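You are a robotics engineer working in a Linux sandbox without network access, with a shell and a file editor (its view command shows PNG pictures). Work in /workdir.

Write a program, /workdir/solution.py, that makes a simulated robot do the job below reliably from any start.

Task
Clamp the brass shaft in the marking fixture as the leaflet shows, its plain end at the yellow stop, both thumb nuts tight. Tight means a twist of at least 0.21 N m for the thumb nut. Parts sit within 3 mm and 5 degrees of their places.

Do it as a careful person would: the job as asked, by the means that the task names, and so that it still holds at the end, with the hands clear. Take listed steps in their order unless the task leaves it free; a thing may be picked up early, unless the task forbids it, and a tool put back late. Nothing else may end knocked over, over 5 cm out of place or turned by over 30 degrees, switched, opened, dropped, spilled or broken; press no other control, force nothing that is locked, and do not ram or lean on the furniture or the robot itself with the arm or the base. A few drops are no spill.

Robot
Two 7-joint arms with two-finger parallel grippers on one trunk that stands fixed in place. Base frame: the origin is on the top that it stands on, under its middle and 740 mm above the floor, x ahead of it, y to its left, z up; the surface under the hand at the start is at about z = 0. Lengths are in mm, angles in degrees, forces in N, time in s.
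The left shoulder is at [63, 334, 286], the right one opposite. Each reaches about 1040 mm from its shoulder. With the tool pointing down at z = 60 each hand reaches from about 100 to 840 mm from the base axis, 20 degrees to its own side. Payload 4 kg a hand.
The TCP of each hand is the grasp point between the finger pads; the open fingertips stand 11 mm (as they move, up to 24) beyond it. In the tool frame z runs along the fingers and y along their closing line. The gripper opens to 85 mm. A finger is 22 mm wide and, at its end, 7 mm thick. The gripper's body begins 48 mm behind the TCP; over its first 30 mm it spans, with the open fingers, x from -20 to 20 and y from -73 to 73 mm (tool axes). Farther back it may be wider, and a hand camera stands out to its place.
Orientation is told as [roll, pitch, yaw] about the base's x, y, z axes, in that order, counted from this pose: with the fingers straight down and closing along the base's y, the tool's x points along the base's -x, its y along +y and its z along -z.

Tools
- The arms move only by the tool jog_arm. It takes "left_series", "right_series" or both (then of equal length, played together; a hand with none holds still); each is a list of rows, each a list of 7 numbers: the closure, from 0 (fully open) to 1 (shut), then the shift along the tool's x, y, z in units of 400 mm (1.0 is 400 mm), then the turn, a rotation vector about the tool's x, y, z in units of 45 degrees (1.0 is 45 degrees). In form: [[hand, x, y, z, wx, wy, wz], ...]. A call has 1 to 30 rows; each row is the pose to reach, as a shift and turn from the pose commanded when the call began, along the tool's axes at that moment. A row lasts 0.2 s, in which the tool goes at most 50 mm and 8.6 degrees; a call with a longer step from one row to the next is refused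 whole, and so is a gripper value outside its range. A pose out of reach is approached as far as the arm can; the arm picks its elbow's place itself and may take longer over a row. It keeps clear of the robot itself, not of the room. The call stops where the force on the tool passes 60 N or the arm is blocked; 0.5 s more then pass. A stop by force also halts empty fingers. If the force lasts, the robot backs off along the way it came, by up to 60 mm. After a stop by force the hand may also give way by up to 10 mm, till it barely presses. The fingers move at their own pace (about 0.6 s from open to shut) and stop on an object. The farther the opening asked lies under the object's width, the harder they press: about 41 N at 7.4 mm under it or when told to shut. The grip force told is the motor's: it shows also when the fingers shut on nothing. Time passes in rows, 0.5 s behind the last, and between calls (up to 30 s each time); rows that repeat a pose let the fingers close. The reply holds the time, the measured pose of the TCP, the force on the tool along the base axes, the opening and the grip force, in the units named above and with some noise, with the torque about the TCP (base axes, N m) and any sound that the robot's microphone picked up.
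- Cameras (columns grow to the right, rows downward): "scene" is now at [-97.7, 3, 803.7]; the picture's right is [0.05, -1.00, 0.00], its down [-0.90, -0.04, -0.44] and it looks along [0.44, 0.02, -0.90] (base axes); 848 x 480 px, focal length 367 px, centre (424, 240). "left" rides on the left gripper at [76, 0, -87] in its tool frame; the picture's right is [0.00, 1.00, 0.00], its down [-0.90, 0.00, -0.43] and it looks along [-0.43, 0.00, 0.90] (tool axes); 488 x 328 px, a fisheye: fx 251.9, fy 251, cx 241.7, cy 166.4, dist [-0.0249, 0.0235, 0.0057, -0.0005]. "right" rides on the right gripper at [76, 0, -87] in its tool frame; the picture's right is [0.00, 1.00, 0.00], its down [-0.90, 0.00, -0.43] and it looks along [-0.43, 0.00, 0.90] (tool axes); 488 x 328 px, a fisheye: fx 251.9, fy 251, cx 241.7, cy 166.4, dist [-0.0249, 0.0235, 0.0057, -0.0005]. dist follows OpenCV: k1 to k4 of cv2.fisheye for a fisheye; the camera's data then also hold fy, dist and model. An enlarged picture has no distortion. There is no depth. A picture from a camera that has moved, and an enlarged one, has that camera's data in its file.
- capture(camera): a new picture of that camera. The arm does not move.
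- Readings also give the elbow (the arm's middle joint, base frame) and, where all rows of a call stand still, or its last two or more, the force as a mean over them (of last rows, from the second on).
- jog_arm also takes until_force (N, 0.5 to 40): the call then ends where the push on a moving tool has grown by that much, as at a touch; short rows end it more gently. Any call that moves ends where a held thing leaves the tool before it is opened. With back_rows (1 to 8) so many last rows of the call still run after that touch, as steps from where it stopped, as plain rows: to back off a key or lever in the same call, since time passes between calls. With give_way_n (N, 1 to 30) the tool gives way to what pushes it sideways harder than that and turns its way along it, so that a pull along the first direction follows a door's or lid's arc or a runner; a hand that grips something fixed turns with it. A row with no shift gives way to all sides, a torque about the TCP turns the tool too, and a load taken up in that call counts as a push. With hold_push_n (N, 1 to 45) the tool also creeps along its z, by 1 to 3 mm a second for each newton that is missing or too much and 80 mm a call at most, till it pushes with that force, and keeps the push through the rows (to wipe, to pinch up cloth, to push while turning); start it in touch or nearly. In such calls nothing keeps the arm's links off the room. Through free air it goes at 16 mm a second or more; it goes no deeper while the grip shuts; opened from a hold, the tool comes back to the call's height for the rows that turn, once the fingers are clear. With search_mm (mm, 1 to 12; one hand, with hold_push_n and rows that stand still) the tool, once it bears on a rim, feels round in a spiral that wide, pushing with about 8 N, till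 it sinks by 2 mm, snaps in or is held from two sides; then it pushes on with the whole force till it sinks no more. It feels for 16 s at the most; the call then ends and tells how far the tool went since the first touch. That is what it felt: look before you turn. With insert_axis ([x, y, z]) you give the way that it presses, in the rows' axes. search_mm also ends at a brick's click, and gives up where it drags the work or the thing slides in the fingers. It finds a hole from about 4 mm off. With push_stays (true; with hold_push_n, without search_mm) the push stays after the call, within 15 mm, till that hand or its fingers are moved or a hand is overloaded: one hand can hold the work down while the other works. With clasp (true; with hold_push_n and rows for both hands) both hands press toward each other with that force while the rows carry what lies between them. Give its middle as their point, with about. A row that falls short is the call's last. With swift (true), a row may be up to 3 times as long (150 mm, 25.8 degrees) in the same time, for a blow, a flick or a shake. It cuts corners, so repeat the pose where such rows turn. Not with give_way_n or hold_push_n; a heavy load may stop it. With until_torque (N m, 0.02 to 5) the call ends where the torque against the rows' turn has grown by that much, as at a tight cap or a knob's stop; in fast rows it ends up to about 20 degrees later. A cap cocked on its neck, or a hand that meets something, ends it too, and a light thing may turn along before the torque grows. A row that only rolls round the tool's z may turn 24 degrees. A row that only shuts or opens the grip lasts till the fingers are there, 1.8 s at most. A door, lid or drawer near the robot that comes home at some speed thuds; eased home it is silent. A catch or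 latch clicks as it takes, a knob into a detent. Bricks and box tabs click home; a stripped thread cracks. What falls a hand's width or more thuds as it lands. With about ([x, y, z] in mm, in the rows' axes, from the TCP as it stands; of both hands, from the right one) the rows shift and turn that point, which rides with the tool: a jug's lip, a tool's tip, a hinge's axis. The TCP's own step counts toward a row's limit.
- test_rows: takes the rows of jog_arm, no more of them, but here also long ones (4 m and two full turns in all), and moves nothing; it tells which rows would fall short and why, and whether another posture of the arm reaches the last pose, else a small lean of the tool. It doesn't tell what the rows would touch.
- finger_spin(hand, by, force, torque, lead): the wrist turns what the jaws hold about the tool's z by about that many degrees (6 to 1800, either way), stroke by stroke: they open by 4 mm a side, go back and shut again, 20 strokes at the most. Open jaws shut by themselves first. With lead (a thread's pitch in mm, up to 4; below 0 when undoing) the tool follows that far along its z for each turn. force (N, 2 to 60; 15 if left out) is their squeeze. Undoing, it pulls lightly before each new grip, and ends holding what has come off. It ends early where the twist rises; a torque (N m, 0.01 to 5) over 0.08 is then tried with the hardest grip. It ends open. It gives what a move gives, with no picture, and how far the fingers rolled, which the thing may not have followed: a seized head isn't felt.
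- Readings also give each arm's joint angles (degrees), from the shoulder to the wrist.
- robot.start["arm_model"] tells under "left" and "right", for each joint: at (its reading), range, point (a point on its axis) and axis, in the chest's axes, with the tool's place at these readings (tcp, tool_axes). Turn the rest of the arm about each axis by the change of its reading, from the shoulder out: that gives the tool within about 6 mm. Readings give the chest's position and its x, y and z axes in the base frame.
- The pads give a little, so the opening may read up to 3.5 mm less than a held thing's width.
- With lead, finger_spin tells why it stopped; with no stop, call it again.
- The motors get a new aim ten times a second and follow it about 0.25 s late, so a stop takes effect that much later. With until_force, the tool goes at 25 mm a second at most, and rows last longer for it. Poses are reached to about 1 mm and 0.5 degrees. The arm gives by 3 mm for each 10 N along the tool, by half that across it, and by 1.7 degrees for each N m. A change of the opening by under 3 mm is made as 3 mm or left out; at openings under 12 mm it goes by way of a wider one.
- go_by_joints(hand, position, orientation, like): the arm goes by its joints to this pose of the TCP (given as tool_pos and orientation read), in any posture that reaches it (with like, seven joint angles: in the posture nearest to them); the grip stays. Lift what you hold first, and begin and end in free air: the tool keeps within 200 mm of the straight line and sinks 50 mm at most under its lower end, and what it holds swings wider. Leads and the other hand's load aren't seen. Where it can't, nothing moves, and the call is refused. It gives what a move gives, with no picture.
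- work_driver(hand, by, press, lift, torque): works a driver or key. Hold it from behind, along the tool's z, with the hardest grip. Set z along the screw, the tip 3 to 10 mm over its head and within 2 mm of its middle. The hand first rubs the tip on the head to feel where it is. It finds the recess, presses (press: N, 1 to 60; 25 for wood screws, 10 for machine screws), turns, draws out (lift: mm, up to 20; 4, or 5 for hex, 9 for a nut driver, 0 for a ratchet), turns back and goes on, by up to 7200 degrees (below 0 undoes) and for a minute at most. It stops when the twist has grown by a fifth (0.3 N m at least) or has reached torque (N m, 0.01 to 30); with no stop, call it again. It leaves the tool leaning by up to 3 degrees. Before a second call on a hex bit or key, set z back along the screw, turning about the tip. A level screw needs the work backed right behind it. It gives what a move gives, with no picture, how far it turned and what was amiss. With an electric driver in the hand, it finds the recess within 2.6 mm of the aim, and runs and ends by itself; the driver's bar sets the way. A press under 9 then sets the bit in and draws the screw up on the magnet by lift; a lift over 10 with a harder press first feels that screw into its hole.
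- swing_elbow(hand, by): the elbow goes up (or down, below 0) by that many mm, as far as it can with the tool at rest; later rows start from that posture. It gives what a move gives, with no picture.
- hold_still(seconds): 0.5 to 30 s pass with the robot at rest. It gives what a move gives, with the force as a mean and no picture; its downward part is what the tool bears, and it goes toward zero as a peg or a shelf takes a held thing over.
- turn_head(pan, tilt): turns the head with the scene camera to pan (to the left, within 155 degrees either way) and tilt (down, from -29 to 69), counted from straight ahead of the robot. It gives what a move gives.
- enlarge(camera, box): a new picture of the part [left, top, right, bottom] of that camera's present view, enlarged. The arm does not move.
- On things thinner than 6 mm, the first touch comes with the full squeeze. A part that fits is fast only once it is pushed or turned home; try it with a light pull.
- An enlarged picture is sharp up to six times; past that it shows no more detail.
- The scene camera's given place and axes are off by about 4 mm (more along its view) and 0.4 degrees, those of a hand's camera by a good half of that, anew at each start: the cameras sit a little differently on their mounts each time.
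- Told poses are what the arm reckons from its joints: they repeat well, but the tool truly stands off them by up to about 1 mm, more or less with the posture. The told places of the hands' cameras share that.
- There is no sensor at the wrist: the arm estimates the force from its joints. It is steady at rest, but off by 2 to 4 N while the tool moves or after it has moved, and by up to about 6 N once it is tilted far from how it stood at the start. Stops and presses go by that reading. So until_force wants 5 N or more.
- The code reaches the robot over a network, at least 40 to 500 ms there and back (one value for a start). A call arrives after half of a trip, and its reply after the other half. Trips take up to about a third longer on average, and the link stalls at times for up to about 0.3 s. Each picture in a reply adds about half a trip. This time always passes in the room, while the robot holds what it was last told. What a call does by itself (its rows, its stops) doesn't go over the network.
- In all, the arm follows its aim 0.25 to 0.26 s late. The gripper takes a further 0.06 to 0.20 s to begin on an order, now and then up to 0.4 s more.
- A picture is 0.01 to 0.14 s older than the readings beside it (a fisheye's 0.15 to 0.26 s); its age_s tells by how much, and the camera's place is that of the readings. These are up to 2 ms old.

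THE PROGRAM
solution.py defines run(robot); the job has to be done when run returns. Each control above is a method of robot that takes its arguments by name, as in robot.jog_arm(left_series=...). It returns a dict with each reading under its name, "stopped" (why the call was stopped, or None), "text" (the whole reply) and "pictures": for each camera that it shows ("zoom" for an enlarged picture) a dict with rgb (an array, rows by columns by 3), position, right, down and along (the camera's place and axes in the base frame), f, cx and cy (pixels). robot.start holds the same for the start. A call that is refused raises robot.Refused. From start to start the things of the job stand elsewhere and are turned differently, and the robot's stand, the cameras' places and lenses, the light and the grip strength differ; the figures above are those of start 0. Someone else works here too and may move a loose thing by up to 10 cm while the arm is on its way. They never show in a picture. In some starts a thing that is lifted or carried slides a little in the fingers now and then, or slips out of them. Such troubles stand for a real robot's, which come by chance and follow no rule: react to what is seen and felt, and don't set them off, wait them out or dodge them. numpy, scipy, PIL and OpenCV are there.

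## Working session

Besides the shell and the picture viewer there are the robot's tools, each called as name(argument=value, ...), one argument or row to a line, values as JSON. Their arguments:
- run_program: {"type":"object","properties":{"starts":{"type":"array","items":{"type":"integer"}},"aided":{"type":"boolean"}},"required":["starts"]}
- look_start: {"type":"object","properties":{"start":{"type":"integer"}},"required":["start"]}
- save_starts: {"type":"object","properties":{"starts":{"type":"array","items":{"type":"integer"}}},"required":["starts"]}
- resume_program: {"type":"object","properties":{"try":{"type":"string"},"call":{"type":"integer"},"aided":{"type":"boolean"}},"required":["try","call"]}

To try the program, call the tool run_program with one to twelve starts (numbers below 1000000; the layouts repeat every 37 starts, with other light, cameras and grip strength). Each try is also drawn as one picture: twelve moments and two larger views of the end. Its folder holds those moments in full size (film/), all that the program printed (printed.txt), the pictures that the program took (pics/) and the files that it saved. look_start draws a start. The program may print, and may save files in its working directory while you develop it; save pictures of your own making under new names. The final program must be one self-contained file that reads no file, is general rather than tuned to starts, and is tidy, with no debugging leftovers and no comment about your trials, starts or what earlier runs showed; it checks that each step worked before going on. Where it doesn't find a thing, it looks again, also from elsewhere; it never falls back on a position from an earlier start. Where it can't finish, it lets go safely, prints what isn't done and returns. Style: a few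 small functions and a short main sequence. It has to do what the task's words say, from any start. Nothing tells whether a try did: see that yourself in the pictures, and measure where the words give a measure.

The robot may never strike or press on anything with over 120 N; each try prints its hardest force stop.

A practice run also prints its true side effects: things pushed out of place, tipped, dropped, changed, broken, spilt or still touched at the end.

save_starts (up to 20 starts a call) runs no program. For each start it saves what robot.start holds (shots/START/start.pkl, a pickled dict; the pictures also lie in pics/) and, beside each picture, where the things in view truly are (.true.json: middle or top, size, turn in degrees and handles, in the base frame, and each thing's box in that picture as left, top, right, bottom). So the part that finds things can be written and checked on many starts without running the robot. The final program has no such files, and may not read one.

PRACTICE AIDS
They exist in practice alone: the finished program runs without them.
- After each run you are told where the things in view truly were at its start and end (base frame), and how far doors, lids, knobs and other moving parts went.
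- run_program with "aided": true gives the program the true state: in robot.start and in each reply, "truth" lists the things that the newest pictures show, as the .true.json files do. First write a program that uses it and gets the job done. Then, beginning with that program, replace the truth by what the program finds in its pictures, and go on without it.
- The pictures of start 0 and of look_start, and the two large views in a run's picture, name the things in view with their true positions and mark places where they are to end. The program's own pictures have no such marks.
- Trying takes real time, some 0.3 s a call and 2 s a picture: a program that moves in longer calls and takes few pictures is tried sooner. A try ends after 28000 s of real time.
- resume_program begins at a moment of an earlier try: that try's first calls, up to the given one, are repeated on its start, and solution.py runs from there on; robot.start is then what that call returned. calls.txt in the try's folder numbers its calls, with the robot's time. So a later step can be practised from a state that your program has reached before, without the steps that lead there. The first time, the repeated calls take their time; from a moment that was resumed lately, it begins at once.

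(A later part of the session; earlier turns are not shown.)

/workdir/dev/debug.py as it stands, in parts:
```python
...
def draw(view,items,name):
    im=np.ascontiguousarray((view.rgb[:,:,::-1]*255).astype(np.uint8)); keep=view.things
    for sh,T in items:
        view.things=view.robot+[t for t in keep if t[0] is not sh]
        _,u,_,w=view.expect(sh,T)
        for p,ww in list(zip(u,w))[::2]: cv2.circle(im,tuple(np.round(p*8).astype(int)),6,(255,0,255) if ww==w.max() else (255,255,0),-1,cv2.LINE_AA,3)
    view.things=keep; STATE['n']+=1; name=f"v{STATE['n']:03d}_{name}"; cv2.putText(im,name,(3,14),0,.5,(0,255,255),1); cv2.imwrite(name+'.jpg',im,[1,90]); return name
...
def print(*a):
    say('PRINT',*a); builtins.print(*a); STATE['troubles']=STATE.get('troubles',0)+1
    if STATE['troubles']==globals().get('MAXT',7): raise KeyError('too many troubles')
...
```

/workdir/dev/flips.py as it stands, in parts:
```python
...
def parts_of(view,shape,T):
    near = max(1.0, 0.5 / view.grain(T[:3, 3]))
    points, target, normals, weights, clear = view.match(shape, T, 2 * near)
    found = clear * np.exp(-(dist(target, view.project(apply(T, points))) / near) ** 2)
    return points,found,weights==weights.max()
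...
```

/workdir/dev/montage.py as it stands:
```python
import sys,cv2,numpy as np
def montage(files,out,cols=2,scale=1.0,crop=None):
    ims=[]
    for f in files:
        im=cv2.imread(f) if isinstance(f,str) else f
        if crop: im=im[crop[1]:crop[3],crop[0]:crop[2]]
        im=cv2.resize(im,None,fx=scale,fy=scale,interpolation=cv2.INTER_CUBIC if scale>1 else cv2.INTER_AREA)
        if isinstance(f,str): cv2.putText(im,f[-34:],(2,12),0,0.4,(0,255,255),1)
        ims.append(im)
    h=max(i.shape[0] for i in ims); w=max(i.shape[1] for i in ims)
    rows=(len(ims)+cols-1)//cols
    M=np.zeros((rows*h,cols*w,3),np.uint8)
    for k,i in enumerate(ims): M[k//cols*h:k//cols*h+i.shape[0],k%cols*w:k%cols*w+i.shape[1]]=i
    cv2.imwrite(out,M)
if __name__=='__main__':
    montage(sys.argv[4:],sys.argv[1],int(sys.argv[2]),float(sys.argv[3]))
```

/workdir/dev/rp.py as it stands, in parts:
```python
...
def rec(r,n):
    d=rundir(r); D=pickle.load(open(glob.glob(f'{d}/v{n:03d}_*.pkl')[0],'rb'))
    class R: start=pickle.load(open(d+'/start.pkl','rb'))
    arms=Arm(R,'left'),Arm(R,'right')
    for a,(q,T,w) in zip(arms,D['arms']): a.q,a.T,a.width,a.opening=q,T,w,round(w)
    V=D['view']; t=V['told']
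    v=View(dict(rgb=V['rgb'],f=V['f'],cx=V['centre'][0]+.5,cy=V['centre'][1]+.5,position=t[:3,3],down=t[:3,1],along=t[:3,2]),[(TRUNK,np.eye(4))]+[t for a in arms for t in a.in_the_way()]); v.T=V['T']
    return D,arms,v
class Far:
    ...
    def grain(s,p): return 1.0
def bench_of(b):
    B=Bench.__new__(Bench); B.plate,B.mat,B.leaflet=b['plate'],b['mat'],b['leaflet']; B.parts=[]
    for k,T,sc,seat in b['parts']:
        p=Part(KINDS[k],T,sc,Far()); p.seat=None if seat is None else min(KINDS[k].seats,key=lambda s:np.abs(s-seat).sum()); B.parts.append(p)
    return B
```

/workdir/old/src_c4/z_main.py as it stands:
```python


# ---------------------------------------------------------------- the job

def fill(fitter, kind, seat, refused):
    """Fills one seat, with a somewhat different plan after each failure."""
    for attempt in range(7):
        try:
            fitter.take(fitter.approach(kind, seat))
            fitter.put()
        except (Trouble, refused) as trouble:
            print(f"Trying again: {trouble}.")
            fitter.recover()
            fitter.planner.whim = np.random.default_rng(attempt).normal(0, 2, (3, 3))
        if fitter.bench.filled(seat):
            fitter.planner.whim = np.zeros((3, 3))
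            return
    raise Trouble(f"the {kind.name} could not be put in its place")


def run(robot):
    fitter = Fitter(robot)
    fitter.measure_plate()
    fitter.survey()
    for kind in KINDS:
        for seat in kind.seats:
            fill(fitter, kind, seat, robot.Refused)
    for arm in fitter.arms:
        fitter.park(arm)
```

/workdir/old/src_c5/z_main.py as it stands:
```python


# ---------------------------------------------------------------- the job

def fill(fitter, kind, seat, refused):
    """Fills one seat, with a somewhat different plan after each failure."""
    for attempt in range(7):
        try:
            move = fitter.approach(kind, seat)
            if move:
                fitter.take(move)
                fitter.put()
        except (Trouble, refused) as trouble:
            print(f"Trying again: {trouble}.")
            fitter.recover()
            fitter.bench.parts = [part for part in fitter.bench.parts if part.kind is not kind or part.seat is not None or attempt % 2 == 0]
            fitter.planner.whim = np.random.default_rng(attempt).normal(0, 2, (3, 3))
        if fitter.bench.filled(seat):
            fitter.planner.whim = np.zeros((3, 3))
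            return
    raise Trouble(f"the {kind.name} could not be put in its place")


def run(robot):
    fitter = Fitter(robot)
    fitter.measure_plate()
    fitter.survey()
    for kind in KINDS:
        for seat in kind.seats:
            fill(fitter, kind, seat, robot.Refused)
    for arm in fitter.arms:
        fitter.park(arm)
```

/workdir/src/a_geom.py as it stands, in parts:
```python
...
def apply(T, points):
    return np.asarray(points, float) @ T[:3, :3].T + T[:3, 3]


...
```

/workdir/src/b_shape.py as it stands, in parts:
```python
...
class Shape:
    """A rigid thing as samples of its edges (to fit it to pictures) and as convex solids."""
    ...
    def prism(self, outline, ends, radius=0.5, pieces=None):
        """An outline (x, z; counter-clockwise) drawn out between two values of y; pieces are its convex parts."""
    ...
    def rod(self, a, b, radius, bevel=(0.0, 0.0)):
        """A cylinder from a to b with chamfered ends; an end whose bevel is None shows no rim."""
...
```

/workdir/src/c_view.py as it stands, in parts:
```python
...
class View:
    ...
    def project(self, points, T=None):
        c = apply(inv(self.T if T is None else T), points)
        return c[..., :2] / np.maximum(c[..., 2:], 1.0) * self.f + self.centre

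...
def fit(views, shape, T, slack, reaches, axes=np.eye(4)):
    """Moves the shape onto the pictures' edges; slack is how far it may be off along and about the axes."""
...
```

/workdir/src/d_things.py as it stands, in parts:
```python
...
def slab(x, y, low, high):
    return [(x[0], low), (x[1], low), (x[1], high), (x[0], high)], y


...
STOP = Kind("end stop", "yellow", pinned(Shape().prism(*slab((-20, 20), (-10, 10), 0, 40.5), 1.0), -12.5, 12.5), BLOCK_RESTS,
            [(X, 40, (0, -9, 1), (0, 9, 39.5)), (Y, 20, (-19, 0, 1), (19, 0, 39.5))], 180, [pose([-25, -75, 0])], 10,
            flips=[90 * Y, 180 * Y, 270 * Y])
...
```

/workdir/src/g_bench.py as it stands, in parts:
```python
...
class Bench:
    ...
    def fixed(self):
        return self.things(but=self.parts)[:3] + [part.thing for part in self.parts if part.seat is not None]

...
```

```bash
cd /workdir; cat src/j_work.py src/z_main.py dev/debug.py dev/flips.py dev/rp.py dev/lg dev/py dev/build.sh dev/par.sh dev/res
```

```text
# ---------------------------------------------------------------- taking and putting

HIGH, LOW = 110, 45         # heights over a grip from which the part is looked at


class Fitter(Scout):
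    """Takes the parts and puts them in their places."""

    def approach(self, kind, seat):
        """Plans and looks by turns, from ever closer, until the hand is just over the part; gives the move."""
        for i in range(12):
            if not any(part.kind is kind and part.score > (LIKELY if i else SURE) for part in self.bench.loose()):
                self.survey()
            if self.bench.filled(seat):
                return None
            move = self.planner.next_move(kind, seat)
            arm, part, tool = move.arm, move.part, move.start @ move.grasp
            over = dist(arm.T[:2, 3], tool[:2, 3]) < 25 and dist(part.view.T[:3, 3], apply(arm.T, CAMERA[:3, 3])) < 10
            if i and not over and stride(arm.T, raised(tool, HIGH)) < 0.3:
                part.score -= 0.1
                break
            arm.set_opening(self.planner.opening(move, move.start))
            if over and stride(arm.T, raised(tool, LOW)) < 0.3 + turns(arm.T, tool) / 7.5 < 1.6:
                return move
            self.travel(arm, raised(tool, LOW if over else HIGH))
            self.inspect(arm, part.middle, *((part.kind.shape.size + 20, [part.kind]) if over else (120, KINDS)))
        raise Trouble(f"the {kind.name} could not be made out")

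    def take(self, move):
        arm, tool, name = move.arm, move.start @ move.grasp, move.part.kind.name
        arm.settle(raised(tool, LOW))
        arm.lower(tool[2, 3] + 6, 5)
        if arm.T[2, 3] < tool[2, 3] + 8:
            arm.lower(tool[2, 3] - 5 * (move.part.kind is WASHER))      # a washer is so thin that the tips must feel for the ground
        if arm.T[2, 3] > tool[2, 3] + 3:
            raise Trouble(f"the fingers met something on their way to the {name}")
        if move.part.kind is NUT and dist(move.start[:2, 3], move.goal[:2, 3]) < 3 and move.seat is not None:       # on its stud already
            return self.tighten(move)
        arm.set_opening(move.width - 8)
        if not self.grips(move):
            arm.set_opening(self.planner.opening(move, move.start))
            raise Trouble(f"the fingers did not close squarely on the {name}")
        self.held = move._replace(grasp=move.grasp @ pose(apply(inv(tool), arm.T[:3, 3]) * [1, 0, 1]))      # the fingers centre it
        self.origin = arm.T
        arm.lift(LOW)
        self.check_hold()

    @staticmethod
    def grips(move):
        return -4.5 < move.arm.width - move.width < 2

    def check_hold(self):
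        """Measures how the part sits in the fingers, and the plate if it is below; then plans the rest of the move again."""
        move = self.held
        arm, part, kind = move.arm, move.part, move.part.kind
        part.T = arm.T @ inv(move.grasp)
        view = self.look(arm, part.middle - 12 * Z, kind.shape.size + 35)
        view.things = view.robot + self.bench.fixed()
        kept, turned = (best_fit(view, kind.shape, part.T, [(0, -3, 3), (0, -1.5, 1.5), sinks, [0], tips, [0]], [2, 1, 3, 0.4, slack, 0.6],
                                 (2.5, 2, 1, 0.5), arm.T) for sinks, tips, slack in (((0, -3, 3), [0], 0.15), ((0, 5), (0, -9, 9), 5)))
        part.T = turned if agreement(view, kind.shape, turned) > agreement(view, kind.shape, kept) + 0.08 else kept
        if agreement(view, kind.shape, part.T) < 0.35 or not self.grips(move):
            raise Trouble(f"the {kind.name} is not in the fingers as it was taken")
        if dist(part.middle[:2], self.bench.plate[:2, 3]) < 100:
            self.bench.follow_plate(view)
        self.held = move = move._replace(grasp=inv(part.T) @ arm.T)
        if move.seat is not None:
            self.held = self.planner.to_seat(part, move.seat, held=move) or self.planner.aside(part, move)
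        if not self.held:
            self.held = move
            raise Trouble(f"the {kind.name} has shifted too far in the fingers")

    def put(self):
        """Brings the held part over its seat, looking as it nears, and lets it in; one that has no seat is set down."""
        for _ in range(7):
            move = self.held
            if move.seat is None:
                return self.set_down()
            arm, over = move.arm, raised(move.goal @ move.grasp, move.part.kind.entry + 4)
            if stride(arm.T, over) > 0.09 and (dist(arm.T[:3, 3], over[:3, 3]) > 3 or turns(arm.T, over) > 3):
                self.travel(arm, raised(over, 30 * (dist(arm.T[:2, 3], over[:2, 3]) > 10)))
            else:
                arm.settle(over)
                if self.insert(move):
                    return self.tighten(move) if move.part.kind is NUT else self.release(move)
                arm.go(line(arm.T, over, 10))
            self.check_hold()
        raise Trouble(f"the {move.part.kind.name} did not go down to its place")

    def insert(self, move):
        """Lowers the part into its seat; gives whether it got there."""
        arm, kind, height = move.arm, move.part.kind, (move.goal @ move.grasp)[2, 3]
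        if kind is NUT:
            if arm.lower(height + 5) > 7:
                arm.feel()
            return arm.T[2, 3] - height < kind.entry - 2
        if kind is SHAFT and arm.lower(height + 7) < 2:
            way = self.bench.plate[:3, :3] @ kind.offset
            if arm.touch(-2.2 * way, 1) < 1:
                return False
            arm.go([pose(0.8 * unit(way)) @ arm.T])
        if arm.lower(height - 2) > 6 and kind is not SHAFT:
            arm.feel()
        return arm.T[2, 3] - height < 4

    def tighten(self, move):
        """Runs the nut down its stud until it is tight; one that binds on the way is backed off and started again."""
        arm, height = move.arm, (move.goal @ move.grasp)[2, 3]
        for _ in range(8):
            stopped, left = arm.spin(1800), arm.T[2, 3] - height
            if left < 4.5 and "torque" in stopped:
                move.part.seat = move.seat
            if left < (4.5 if stopped else -3):
                break
            if stopped:
                arm.spin(-720)
        self.release(move)

    def set_down(self):
        move = self.held
        tool = move.goal @ move.grasp
        self.travel(move.arm, raised(tool, 30))
        self.check_hold()
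        move = self.held
        tool = move.goal @ move.grasp
        self.travel(move.arm, raised(tool, 15))
        move.arm.lower(tool[2, 3] - 3)
        self.release(move)

    def release(self, move):
        """Lets go and looks at the part."""
        arm, part = move.arm, move.part
        arm.set_opening(self.planner.opening(move, move.goal))
        self.held, part.T = None, move.goal if move.seat is None else self.bench.plate @ move.seat
        arm.lift(70)
        part.score = 0
        self.inspect(arm, part.middle, part.kind.shape.size + 35, [part.kind])

    def recover(self):
        """After a failed step: lifts the hands clear, sets down what is held and forgets where it is."""
        move = self.held
        for arm in self.arms:
            arm.rest()
            arm.jog(line(arm.T, raised(arm.T, max(0, 150 - arm.T[2, 3])), 15))
        if move and move.arm.width > move.arm.opening + 2:
            aside = self.planner.aside(move.part, move)
            for tool in (aside.goal @ aside.grasp, self.origin) if aside else (self.origin,):
                with contextlib.suppress(Trouble):
                    self.travel(move.arm, raised(tool, LOW))
                    break
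            move.arm.lower(10, 4)
            move.arm.set_opening(min(85, move.width + 16))
            move.arm.jog(line(move.arm.T, raised(move.arm.T, HIGH), 15))
        self.held, self.bench.parts = None, [part for part in self.bench.parts if not move or part is not move.part]


# ---------------------------------------------------------------- the job

def fill(fitter, kind, seat):
    """Fills one seat, with a somewhat different plan after each failure."""
    for attempt in range(14):
        try:
            move = fitter.approach(kind, seat)
            if move:
                fitter.take(move)
            if fitter.held:
                fitter.put()
            fitter.planner.whim = np.zeros((3, 3))
        except (Trouble, fitter.robot.Refused) as trouble:
            print(f"Trying again: {trouble}.")
            fitter.recover()
            fitter.bench.parts = [part for part in fitter.bench.parts if part.kind is not kind or part.seat is not None or attempt % 2 == 0]
            fitter.planner.whim = np.random.default_rng(attempt).normal(0, 2, (3, 3))
        if fitter.bench.filled(seat):
            return
    raise Trouble(f"the {kind.name} could not be put in its place")


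def run(robot):
    fitter, to_do = Fitter(robot), [(kind, seat) for kind in KINDS for seat in kind.seats]
    try:
        fitter.get_ready()
        while to_do:
            fill(fitter, *to_do[0])
            to_do.pop(0)
        print("The shaft is clamped and both thumb nuts are tight.")
    except (Trouble, robot.Refused) as trouble:
        print(f"Stopped, as {trouble}. Not fitted: {', '.join(kind.name for kind, _ in to_do)}.")
    for arm in fitter.arms if fitter.planner else ():
        with contextlib.suppress(Trouble, robot.Refused):
            fitter.park(arm)
# ---- development wrapper (not part of the final program)
import pickle, time, traceback, builtins, os
np.set_printoptions(suppress=True, linewidth=200, precision=1)
LOG=open('log.txt','a'); STATE={'n':0,'t0':time.time(),'clock':0,'calls':0}; VIEWS=[]
def say(*a):
    LOG.write(f"[{STATE['clock']:.0f}s c{STATE['calls']}] "+' '.join(str(x) for x in a)+'\n'); LOG.flush()
def p6(T): return '('+' '.join(f'{v:.1f}' for v in T[:3,3])+' | '+' '.join(f'{v:.1f}' for v in turn_of(T))+')'
def pp(p): return f"{p.kind.name.split()[-1]}({' '.join(f'{v:.1f}' for v in p.middle)} T{angle(p.T[:3,2],Z):.0f} s{p.score:.2f})"
def draw(view,items,name):
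    im=np.ascontiguousarray((view.rgb[:,:,::-1]*255).astype(np.uint8)); keep=view.things
    for sh,T in items:
        view.things=view.robot+[t for t in keep if t[0] is not sh]
        _,u,_,w=view.expect(sh,T)
        for p,ww in list(zip(u,w))[::2]: cv2.circle(im,tuple(np.round(p*8).astype(int)),6,(255,0,255) if ww==w.max() else (255,255,0),-1,cv2.LINE_AA,3)
    view.things=keep; STATE['n']+=1; name=f"v{STATE['n']:03d}_{name}"; cv2.putText(im,name,(3,14),0,.5,(0,255,255),1); cv2.imwrite(name+'.jpg',im,[1,90]); return name
def wrap(cls,name,before=None,after=None):
    f=getattr(cls,name)
    def g(self,*a,**k):
        b=before(self,*a,**k) if before else None
        r=f(self,*a,**k)
        if after: after(self,r,b,*a,**k)
        return r
    setattr(cls,name,g)
def dump_view(v): return dict(rgb=(v.rgb*255+.5).astype(np.uint8),f=v.f,centre=v.centre,told=v.told,T=v.T)
def dump_bench(B): return dict(plate=B.plate,mat=B.mat,leaflet=B.leaflet,parts=[(KINDS.index(p.kind),p.T,p.score,p.seat) for p in B.parts])
def record(name,view,**k):
    J=STATE['job']; pickle.dump(dict(view=dump_view(view),arms=[(a.q,a.T,a.width) for a in J.arms],truth=STATE.get('truth'),**k),open(name+'.pkl','wb'))
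def after_spot(B,r,b,view,kinds):
    n=draw(view,[p.thing for p in B.parts],'spot'); record(n,view,before=b,after=dump_bench(B),kinds=[KINDS.index(k) for k in kinds])
    say(n,' '.join(pp(p) for p in B.parts if p.view is view),'lack',[k.name for k in B.lacking()])
wrap(Bench,'spot',lambda B,*a:dump_bench(B),after_spot)
def after_look(J,v,b,*a): STATE['view']=v
wrap(Scout,'look',None,after_look)
wrap(Scout,'overview',lambda J:STATE.update(job=J))
wrap(Scout,'gauge',None,lambda J,r,b,arm:say('cal',arm.side,'mount',p6(arm.mount)))
wrap(Scout,'measure_plate',None,lambda J,r,b:say('plate',p6(J.bench.plate)))
def tr(p):
    T=[t for t in STATE.get('truth') or [] if p.kind.name.split()[-1] in t['name']]
    t=min(T,key=lambda t:dist(t['centre'],p.middle)) if T else None
    return f"TRUE{np.array(t['centre'])-p.middle}T{t['tilt']}" if t else ''
def pm(m): return f"{pp(m.part)} {'seat' if m.seat is not None else 'ASIDE'} {m.arm.side} w{m.width} c{m.cost:.1f} L{angle((m.start@m.grasp)[:3,2],-Z):.0f}/{angle((m.goal@m.grasp)[:3,2],-Z):.0f}"
wrap(Planner,'next_move',None,lambda P,m,b,*a:say('plan',pm(m),tr(m.part)))
_ch=Fitter.check_hold
def check_hold(J,*a):
    m=J.held; P0=J.bench.plate; before=dump_bench(J.bench)
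    try: return _ch(J,*a)
    finally:
        v=STATE['view']; n=draw(v,[m.part.thing,(PLATE,J.bench.plate)],'hold'); record(n,v,before=before,grasp=m.grasp,kind=KINDS.index(m.part.kind),side=m.arm.side,T=m.part.T,width=m.width)
        mid=pose(apply(inv(m.grasp),m.part.kind.shape.middle)); v.things=v.robot+J.bench.fixed()
        say(n,'slip',p6(inv(mid)@inv(m.arm.T)@m.part.T@m.grasp@mid),f'a{agreement(v,m.part.kind.shape,m.part.T):.2f} w{m.arm.width}','plate',p6(inv(P0)@J.bench.plate),pm(J.held) if J.held else None,tr(m.part))
Fitter.check_hold=check_hold
wrap(Arm,'touch',lambda A,*a:(0,A.T[:3,3],A.force),lambda A,r,b,s,*a,**k:say('touch',f'left {r:.1f}','moved',A.T[:3,3]-b[1],'dF',A.force-b[2]) if r>1 or a[0]<3 else 0)
wrap(Arm,'feel',lambda A:A.T[:3,3],lambda A,r,b:say('FEEL moved',A.T[:3,3]-b))
wrap(Arm,'settle',lambda A,g:STATE['calls'],lambda A,r,b,g:say('settle',STATE['calls']-b,(A.T-g)[:3,3],f'{turns(A.T,g):.1f}'))
wrap(Arm,'set_opening',lambda A,o:(A.opening,A.T[:3,3],A.force),lambda A,r,b,o:say('  grip',b[0],'->',o,'w',A.width,'moved',A.T[:3,3]-b[1],'dF',A.force-b[2]) if o<b[0] and b[0]<70 and A.width>o+2 else 0)
wrap(Fitter,'take',None,lambda J,r,b,m:say('took w',m.arm.width))
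wrap(Fitter,'release',None,lambda J,r,b,m:say('confirm',pp(m.part),'SEATED' if m.part.seat is not None else 'loose',p6(inv(m.goal)@m.part.T) if m.part.seat is None else '',tr(m.part)))
class Spy:
    def __init__(s,robot):
        s.robot=robot; s.start=robot.start; s.Refused=robot.Refused; STATE['truth']=robot.start.get('truth')
        pickle.dump({k:v for k,v in robot.start.items() if k!='pictures'},open('start.pkl','wb'))
    def __getattr__(s,name):
        def call(**k):
            STATE['calls']+=1; r=getattr(s.robot,name)(**k); STATE['clock']=r.get('clock',STATE['clock'])
            if r.get('truth'): STATE['truth']=r['truth']
            extra=[l for l in r['text'].splitlines() if not re.match(r'(clock|left_|right_|chest|head pan)',l)]
            extra=[l for l in extra if not re.search('joints allow|stops so far|^stopped',l)]
            if name in('finger_spin','go_by_joints') or 'search_mm' in k or r.get('stopped') and 'as much as was asked' not in r['stopped'] or 'sound' in r['text']: say(name,'stopped:',r.get('stopped'),'|',' '.join(extra)[:600],r.get('left_tool_pos'),r.get('right_tool_pos'))
            return r
        return call
import re
_run=run
def print(*a):
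    say('PRINT',*a); builtins.print(*a); STATE['troubles']=STATE.get('troubles',0)+1
    if STATE['troubles']==globals().get('MAXT',7): raise KeyError('too many troubles')
class Far:
    T=pose([0,0,2000])
    def grain(s,p): return 1.0
_fill=fill
def fill(J,kind,seat,*a):
    if J.bench.filled(seat): return
    start={k:v for k,v in J.robot.start.items()}
    pickle.dump(dict(start=start,bench=dump_bench(J.bench),arms=[(a.mount,a.opening) for a in J.arms]),open(f"state_c{STATE['calls']}.pkl",'wb'))
    say('FILL',kind.name); _fill(J,kind,seat,*a)
def resumed(J,robot):
    S=pickle.load(open(RESUME,'rb')); now=robot.start; robot.start=S['start']; J.robot=robot; J.held=None; J.arms=Arm(robot,'left'),Arm(robot,'right'); STATE['job']=J
    for a,(m,o) in zip(J.arms,S['arms']): a.mount,a.opening=m,o; a.note(now)
    B=J.bench=Bench.__new__(Bench); b=S['bench']; B.plate,B.mat,B.leaflet,B.parts=b['plate'],b['mat'],b['leaflet'],[]
    for k,T,sc,seat in b['parts']:
        p=Part(KINDS[k],T,sc,Far()); p.seat=None if seat is None else min(KINDS[k].seats,key=lambda s:np.abs(s-seat).sum()); B.parts.append(p)
    J.planner=Planner(B,J.arms); STATE['calls']=int(RESUME.split('_c')[-1][:-4]); pickle.dump({k:v for k,v in robot.start.items() if k!='pictures'},open('start.pkl','wb'))
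    J.get_ready=lambda:0
RESUME=globals().get('RESUME')
if RESUME: Fitter.__init__=resumed
def run(robot):
    try: _run(Spy(robot))
    except Exception: say(traceback.format_exc()); builtins.print('CRASH',traceback.format_exc()[-300:])
    say('end real',round(time.time()-STATE['t0']))
from rp import *
# scores of each flip for parts seen closely
def parts_of(view,shape,T):
    near = max(1.0, 0.5 / view.grain(T[:3, 3]))
    points, target, normals, weights, clear = view.match(shape, T, 2 * near)
    found = clear * np.exp(-(dist(target, view.project(apply(T, points))) / near) ** 2)
    return points,found,weights==weights.max()
if __name__=='__main__':
  want=[k for k in KINDS if sys.argv[1] in k.name][0]
  for r in sys.argv[2:]:
    for f in sorted(glob.glob(rundir(r)+'/v*_spot.pkl')):
        n=int(f.split('/')[-1][1:4]); D,arms,v=rec(r,n)
        if v.T[2,3]>300: continue
        B=bench_of(D['after']); v.things=v.robot+B.fixed()
        for p in B.loose():
            if p.kind is not want or dist(v.T[:3,3],p.middle)>260 or v.share(want.shape,p.T)<0.8: continue
            t=min((t for t in D['truth'] if want.name.split()[-1] in t['name']),key=lambda t:dist(t['centre'],p.middle))
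            out=[]
            for fl in want.flips:
                T=fit([v],want.shape,p.T@fl,[5,5,5,4,4,10],(5,4,3,2,1,1,.5)); pts,fo,rim=parts_of(v,want.shape,T); pin=pts[:,2]<-0.2
                c=apply(T,want.shape.pieces)
                out.append(f"T{angle(T[:3,2],Z):.0f} b{belief(v,want,T):.2f}"+(f" p{pin.sum()}:{fo[pin].mean():.2f}" if pin.any() else '')+f" g{(c[...,2]-B.ground(c)).min():.0f}")
            print(r[-2:],n,f'd{dist(v.T[:3,3],p.middle):.0f}','true',t['tilt'],'|',' | '.join(out))
"""replay helpers for recorded views"""
from lib import *
from montage import montage
def p6(T): return '('+' '.join(f'{v:.1f}' for v in T[:3,3])+' | '+' '.join(f'{v:.1f}' for v in turn_of(T))+')'
def pp(p): return f"{p.kind.name.split()[-1]}({' '.join(f'{v:.1f}' for v in p.middle)} T{angle(p.T[:3,2],Z):.0f} s{p.score:.2f})"
def rundir(r): return glob.glob(f'/workdir/runs/*{r}')[0] if isinstance(r,str) else glob.glob(f'/workdir/runs/{r:03d}_*')[0]
def rec(r,n):
    d=rundir(r); D=pickle.load(open(glob.glob(f'{d}/v{n:03d}_*.pkl')[0],'rb'))
    class R: start=pickle.load(open(d+'/start.pkl','rb'))
    arms=Arm(R,'left'),Arm(R,'right')
    for a,(q,T,w) in zip(arms,D['arms']): a.q,a.T,a.width,a.opening=q,T,w,round(w)
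    V=D['view']; t=V['told']
    v=View(dict(rgb=V['rgb'],f=V['f'],cx=V['centre'][0]+.5,cy=V['centre'][1]+.5,position=t[:3,3],down=t[:3,1],along=t[:3,2]),[(TRUNK,np.eye(4))]+[t for a in arms for t in a.in_the_way()]); v.T=V['T']
    return D,arms,v
class Far:
    T=pose([0,0,2000])
    def grain(s,p): return 1.0
def bench_of(b):
    B=Bench.__new__(Bench); B.plate,B.mat,B.leaflet=b['plate'],b['mat'],b['leaflet']; B.parts=[]
    for k,T,sc,seat in b['parts']:
        p=Part(KINDS[k],T,sc,Far()); p.seat=None if seat is None else min(KINDS[k].seats,key=lambda s:np.abs(s-seat).sum()); B.parts.append(p)
    return B
#!/bin/bash
# lg run pattern-from count : a short view of a run's log
grep -v '^ ' /workdir/runs/$1/log.txt | sed -E 's/plate \(0.0 0.0 0.0 \| 0.0 0.0 0.0\) //; s/ lack \[\]//; s/^\[([0-9]+)s c([0-9]+)\]/c\2/; s/-0\.0/0/g; s/ 0\.0/ 0/g; s/  +/ /g' | grep -v ' settle ' | grep -A${3:-20} -m1 -E "$2" | cut -c1-${4:-200}
#!/bin/bash
# runs a script (or stdin) with dev on the path
export OMP_NUM_THREADS=1 OPENBLAS_NUM_THREADS=1
PYTHONPATH=$PYTHONPATH:/workdir/dev exec python3 "$@"
#!/bin/bash
cd /workdir; cat src/[a-y]_*.py $1 > solution.py; python3 -m py_compile solution.py && wc -l solution.py
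#!/bin/bash
# par.sh script args... : splits the args over two processes
cd /workdir/dev; s=$1; shift; a=(); b=(); i=0
for x in "$@"; do if ((i++ % 2)); then b+=($x); else a+=($x); fi; done
./py $s "${a[@]}" > /tmp/o1 2>&1 & ./py $s "${b[@]}" > /tmp/o2 2>&1; wait; cat /tmp/o1 /tmp/o2
#!/bin/bash
# res rundir call [extra.py] : build for a resumed run
echo "RESUME='/workdir/runs/$1/state_c$2.pkl'" > /tmp/resume.py; /workdir/dev/build.sh "src/z_main.py /tmp/resume.py dev/debug.py $3"
```

```bash
cd /workdir; cat dev/lib.py; dev/build.sh src/z_main.py; cd dev; ./py flips.py stop 025_start5 025_start3 025_start2 025_start9 024_start0 024_start7 2>&1 | cut -c1-220 | head -70
```

```text
import glob,json,pickle,sys,time
exec(''.join(open(f).read() for f in sorted(glob.glob('/workdir/src/[a-y]_*.py'))))
np.set_printoptions(suppress=True,linewidth=200)
def draw(view,items,scale=1):
    im=cv2.resize((view.rgb[:,:,::-1]*255).astype(np.uint8),None,fx=scale,fy=scale,interpolation=cv2.INTER_CUBIC)
    for sh,T in items:
        _,u,_,w=view.expect(sh,T)
        for p,ww in zip(u,w): cv2.circle(im,tuple(np.round(((p+.5)*scale-.5)*8).astype(int)),6,(255,0,255) if ww==w.max() else (255,255,0),-1,cv2.LINE_AA,3)
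    return im
def load(f):
    d=json.load(open(f+'.json')); d['rgb']=cv2.imread(f+'.png')[:,:,::-1]; return d
1508 solution.py
t5 4 d222 true 0 | T0 b0.88 g-6 | T90 b0.71 p46:0.05 g-7 | T180 b0.68 p72:0.04 g-6 | T90 b0.72 p42:0.07 g-7
t5 5 d165 true 0 | T0 b0.91 g-6 | T90 b0.76 p43:0.10 g-7 | T180 b0.72 p72:0.09 g-6 | T90 b0.76 p43:0.11 g-7
t5 9 d258 true 92 | T96 b0.76 p14:0.24 g-18 | T88 b0.79 p8:0.61 g-18 | T84 b0.65 p64:0.04 g-17 | T92 b0.73 p69:0.24 g-18
t5 10 d189 true 92 | T96 b0.69 p17:0.02 g-6 | T88 b0.65 p44:0.06 g-7 | T84 b0.63 p64:0.03 g-11 | T92 b0.71 p45:0.29 g-2
t5 11 d142 true 92 | T96 b0.73 p4:0.51 g-16 | T88 b0.62 p42:0.10 g-9 | T84 b0.65 p68:0.11 g-16 | T92 b0.70 p42:0.36 g-1
t5 14 d209 true 90 | T0 b0.93 g-13 | T90 b0.75 p37:0.10 g-4 | T180 b0.73 p72:0.08 g-3 | T90 b0.80 p32:0.32 g-4
t5 15 d217 true 90 | T0 b0.90 g-10 | T90 b0.71 p44:0.05 g-2 | T180 b0.69 p72:0.04 g-0 | T90 b0.75 p44:0.24 g-2
t5 16 d157 true 90 | T1 b0.88 g-10 | T90 b0.69 p43:0.08 g-1 | T179 b0.70 p72:0.09 g-0 | T90 b0.75 p43:0.38 g-1
t5 17 d215 true 90 | T0 b0.88 g-10 | T90 b0.69 p44:0.04 g-1 | T180 b0.68 p72:0.04 g-0 | T90 b0.73 p44:0.23 g-2
t5 18 d159 true 90 | T1 b0.88 g-10 | T90 b0.68 p43:0.07 g-1 | T179 b0.70 p72:0.09 g-0 | T90 b0.73 p43:0.34 g-1
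t5 22 d209 true 90 | T1 b0.90 p4:0.07 g-11 | T91 b0.79 p16:0.03 g-1 | T179 b0.71 p72:0.05 g-1 | T89 b0.78 p62:0.28 g-1
t5 23 d155 true 90 | T1 b0.89 p6:0.37 g-11 | T91 b0.82 p7:0.02 g-0 | T179 b0.71 p66:0.10 g-1 | T89 b0.85 p65:0.61 g-0
t3 4 d243 true 90 | T90 b0.70 p44:0.32 g-4 | T90 b0.68 p46:0.08 g-4 | T92 b0.66 p47:0.09 g-4 | T88 b0.70 p44:0.12 g-5
t3 5 d178 true 90 | T90 b0.76 p40:0.31 g-3 | T91 b0.69 p46:0.09 g-4 | T92 b0.67 p46:0.12 g-3 | T89 b0.69 p44:0.13 g-4
t3 8 d162 true 0 | T0 b0.86 p20:0.25 g1 | T90 b0.72 p43:0.11 g10 | T180 b0.73 p63:0.09 g11 | T90 b0.71 p43:0.06 g10
t3 9 d165 true 0 | T1 b0.96 g0 | T90 b0.73 p41:0.13 g9 | T180 b0.76 p72:0.10 g10 | T90 b0.77 p32:0.09 g9
t2 4 d227 true 0 | T1 b0.97 g-1 | T90 b0.76 p37:0.05 g8 | T179 b0.74 p72:0.03 g9 | T90 b0.76 p39:0.06 g8
t2 5 d166 true 0 | T1 b0.96 g-0 | T90 b0.77 p41:0.09 g9 | T180 b0.73 p72:0.12 g10 | T90 b0.77 p41:0.10 g9
t9 5 d229 true 0 | T1 b0.91 g-1 | T89 b0.72 p44:0.06 g8 | T179 b0.71 p72:0.05 g9 | T91 b0.75 p33:0.06 g-6
t9 6 d172 true 0 | T1 b0.94 g-0 | T90 b0.75 p43:0.09 g9 | T179 b0.72 p72:0.05 g10 | T90 b0.76 p37:0.10 g-5
t0 4 d225 true 0 | T0 b0.94 g1 | T90 b0.76 p38:0.05 g9 | T180 b0.73 p72:0.04 g11 | T90 b0.76 p39:0.06 g9
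t0 5 d165 true 0 | T1 b0.91 g1 | T90 b0.74 p40:0.08 g9 | T180 b0.71 p72:0.13 g10 | T90 b0.75 p41:0.09 g9
t7 4 d216 true 0 | T0 b0.92 g-1 | T90 b0.72 p44:0.09 g8 | T180 b0.72 p72:0.05 g9 | T90 b0.72 p44:0.06 g8
t7 5 d158 true 0 | T0 b0.92 g-0 | T90 b0.75 p43:0.14 g9 | T180 b0.72 p72:0.10 g10 | T90 b0.73 p43:0.09 g9
```

```bash
cd /workdir/dev; ./py - <<'E'
from rp import *
out=[]
for r,n in (('025_start5',16),('025_start5',23),('025_start5',14),('025_start3',5),('025_start5',5),('025_start5',11)):
    D,arms,v=rec(r,n); B=bench_of(D['after']); v.things=v.robot+B.fixed()
    p=[p for p in B.parts if p.kind is STOP][0]
    fl=STOP.flips[3] if n in (16,23,14,11) else STOP.flips[0]
    T=fit([v],STOP.shape,p.T@fl,[5,5,5,4,4,10],(5,4,3,2,1,1,.5))
    c=v.project(apply(T,STOP.shape.middle)); h=int(45/v.grain(p.middle))
    im=draw(v,[(STOP.shape,T)],2); c=(c*2).astype(int); h*=2
    raw=draw(v,[],2)
    def crop(im):
        im=cv2.copyMakeBorder(im,h,h,h,h,0); return cv2.resize(im[c[1]:c[1]+2*h,c[0]:c[0]+2*h],(330,330))
    out.append(np.vstack([crop(raw),crop(im)]))
cv2.imwrite('/tmp/a.png',np.hstack(out))
E
```

```text
(no output)
```

View /tmp/a.png

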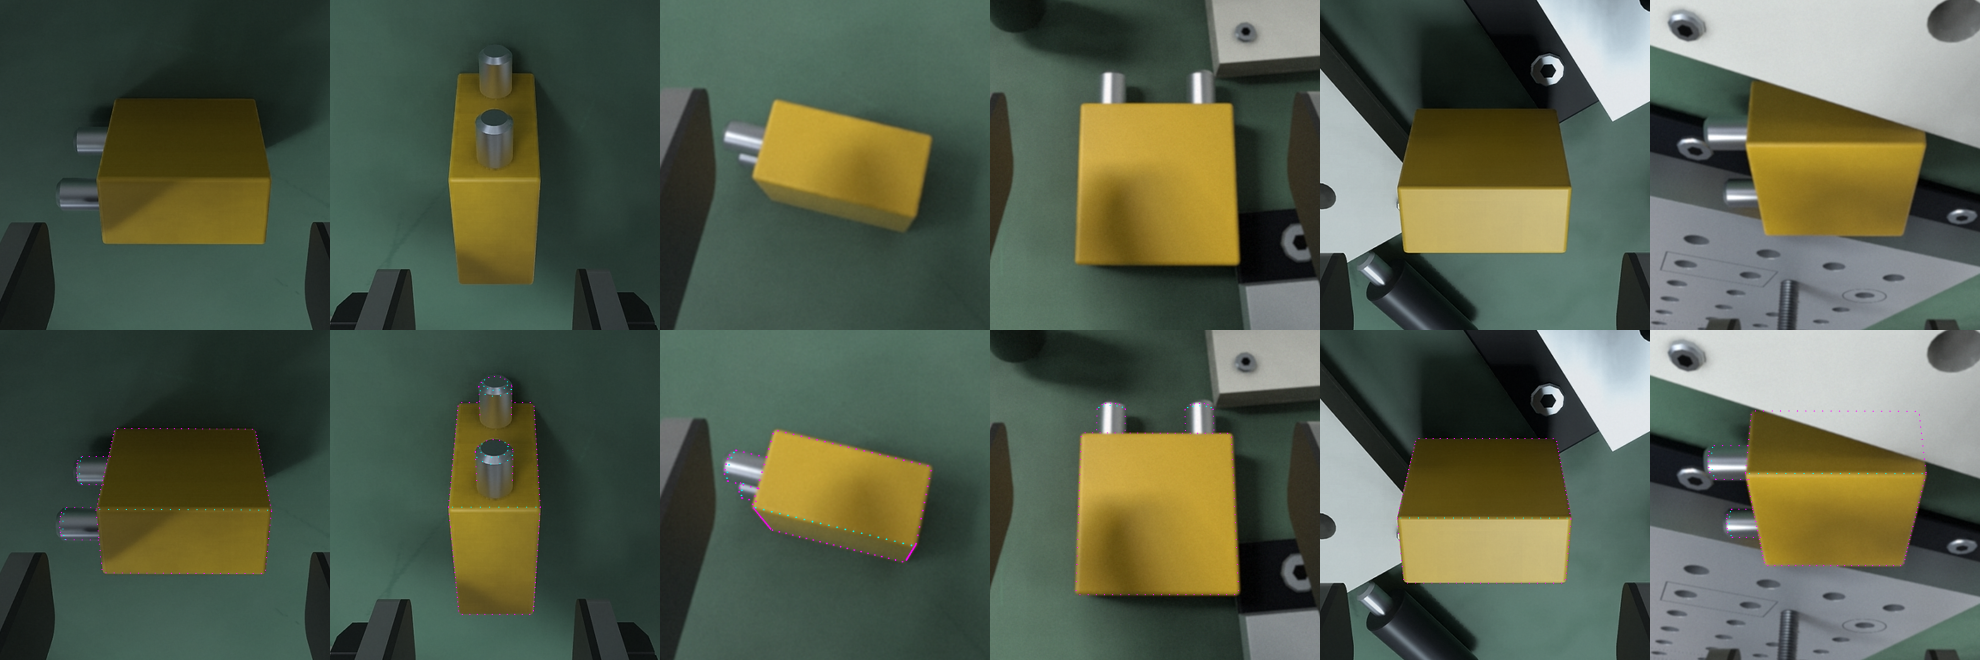

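```bash
cd /workdir/dev; ./py - <<'E'
from rp import *
from flips import parts_of
cases=[]
for r,n in (('025_start5',16),('025_start5',23),('025_start5',14),('025_start3',5),('025_start5',18),('025_start5',22),('025_start3',4)):
    D,arms,v=rec(r,n); B=bench_of(D['after']); v.things=v.robot+B.fixed()
    p=[p for p in B.parts if p.kind is STOP][0]
    fl=STOP.flips[3] if r.endswith('5') else STOP.flips[0]
    T=fit([v],STOP.shape,p.T@fl,[5,5,5,4,4,10],(5,4,3,2,1,1,.5)); cases.append((v,T))
for H in (40,40.5):
 for rad in (3.5,3.7,3.85,4):
  row=[]
  for L in (8.5,9,9.5,10):
    s=Shape().prism(*slab((-20, 20), (-10, 10), 0, H), 1.0)
    for x in (-12.5,12.5): s.rod([x,0,-L],[x,0,0],rad,(1,None))
    s.paint='yellow'; sc=[];bd=[]
    for v,T in cases:
        T=fit([v],s,T,[2,2,2,2,2,2],(1,1,.5,.5)); pts,fo,rim=parts_of(v,s,T); pin=pts[:,2]<-.2; sc.append(fo[pin&rim].mean()); bd.append(fo[~pin&rim].mean())
    row.append(f'{np.mean(sc):.2f}/{np.mean(bd):.2f}')
  print(H,rad,*row)
E
```

```text
40 3.5 0.33/0.85 0.31/0.85 0.36/0.85 0.47/0.85
40 3.7 0.32/0.86 0.31/0.86 0.36/0.85 0.47/0.86
40 3.85 0.29/0.86 0.29/0.86 0.34/0.86 0.47/0.86
40 4 0.27/0.86 0.27/0.86 0.34/0.86 0.46/0.86
40.5 3.5 0.32/0.83 0.32/0.83 0.37/0.83 0.47/0.83
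40.5 3.7 0.31/0.84 0.31/0.82 0.37/0.83 0.48/0.83
40.5 3.85 0.29/0.85 0.29/0.83 0.35/0.84 0.48/0.84
40.5 4 0.29/0.85 0.29/0.85 0.38/0.84 0.49/0.84
```

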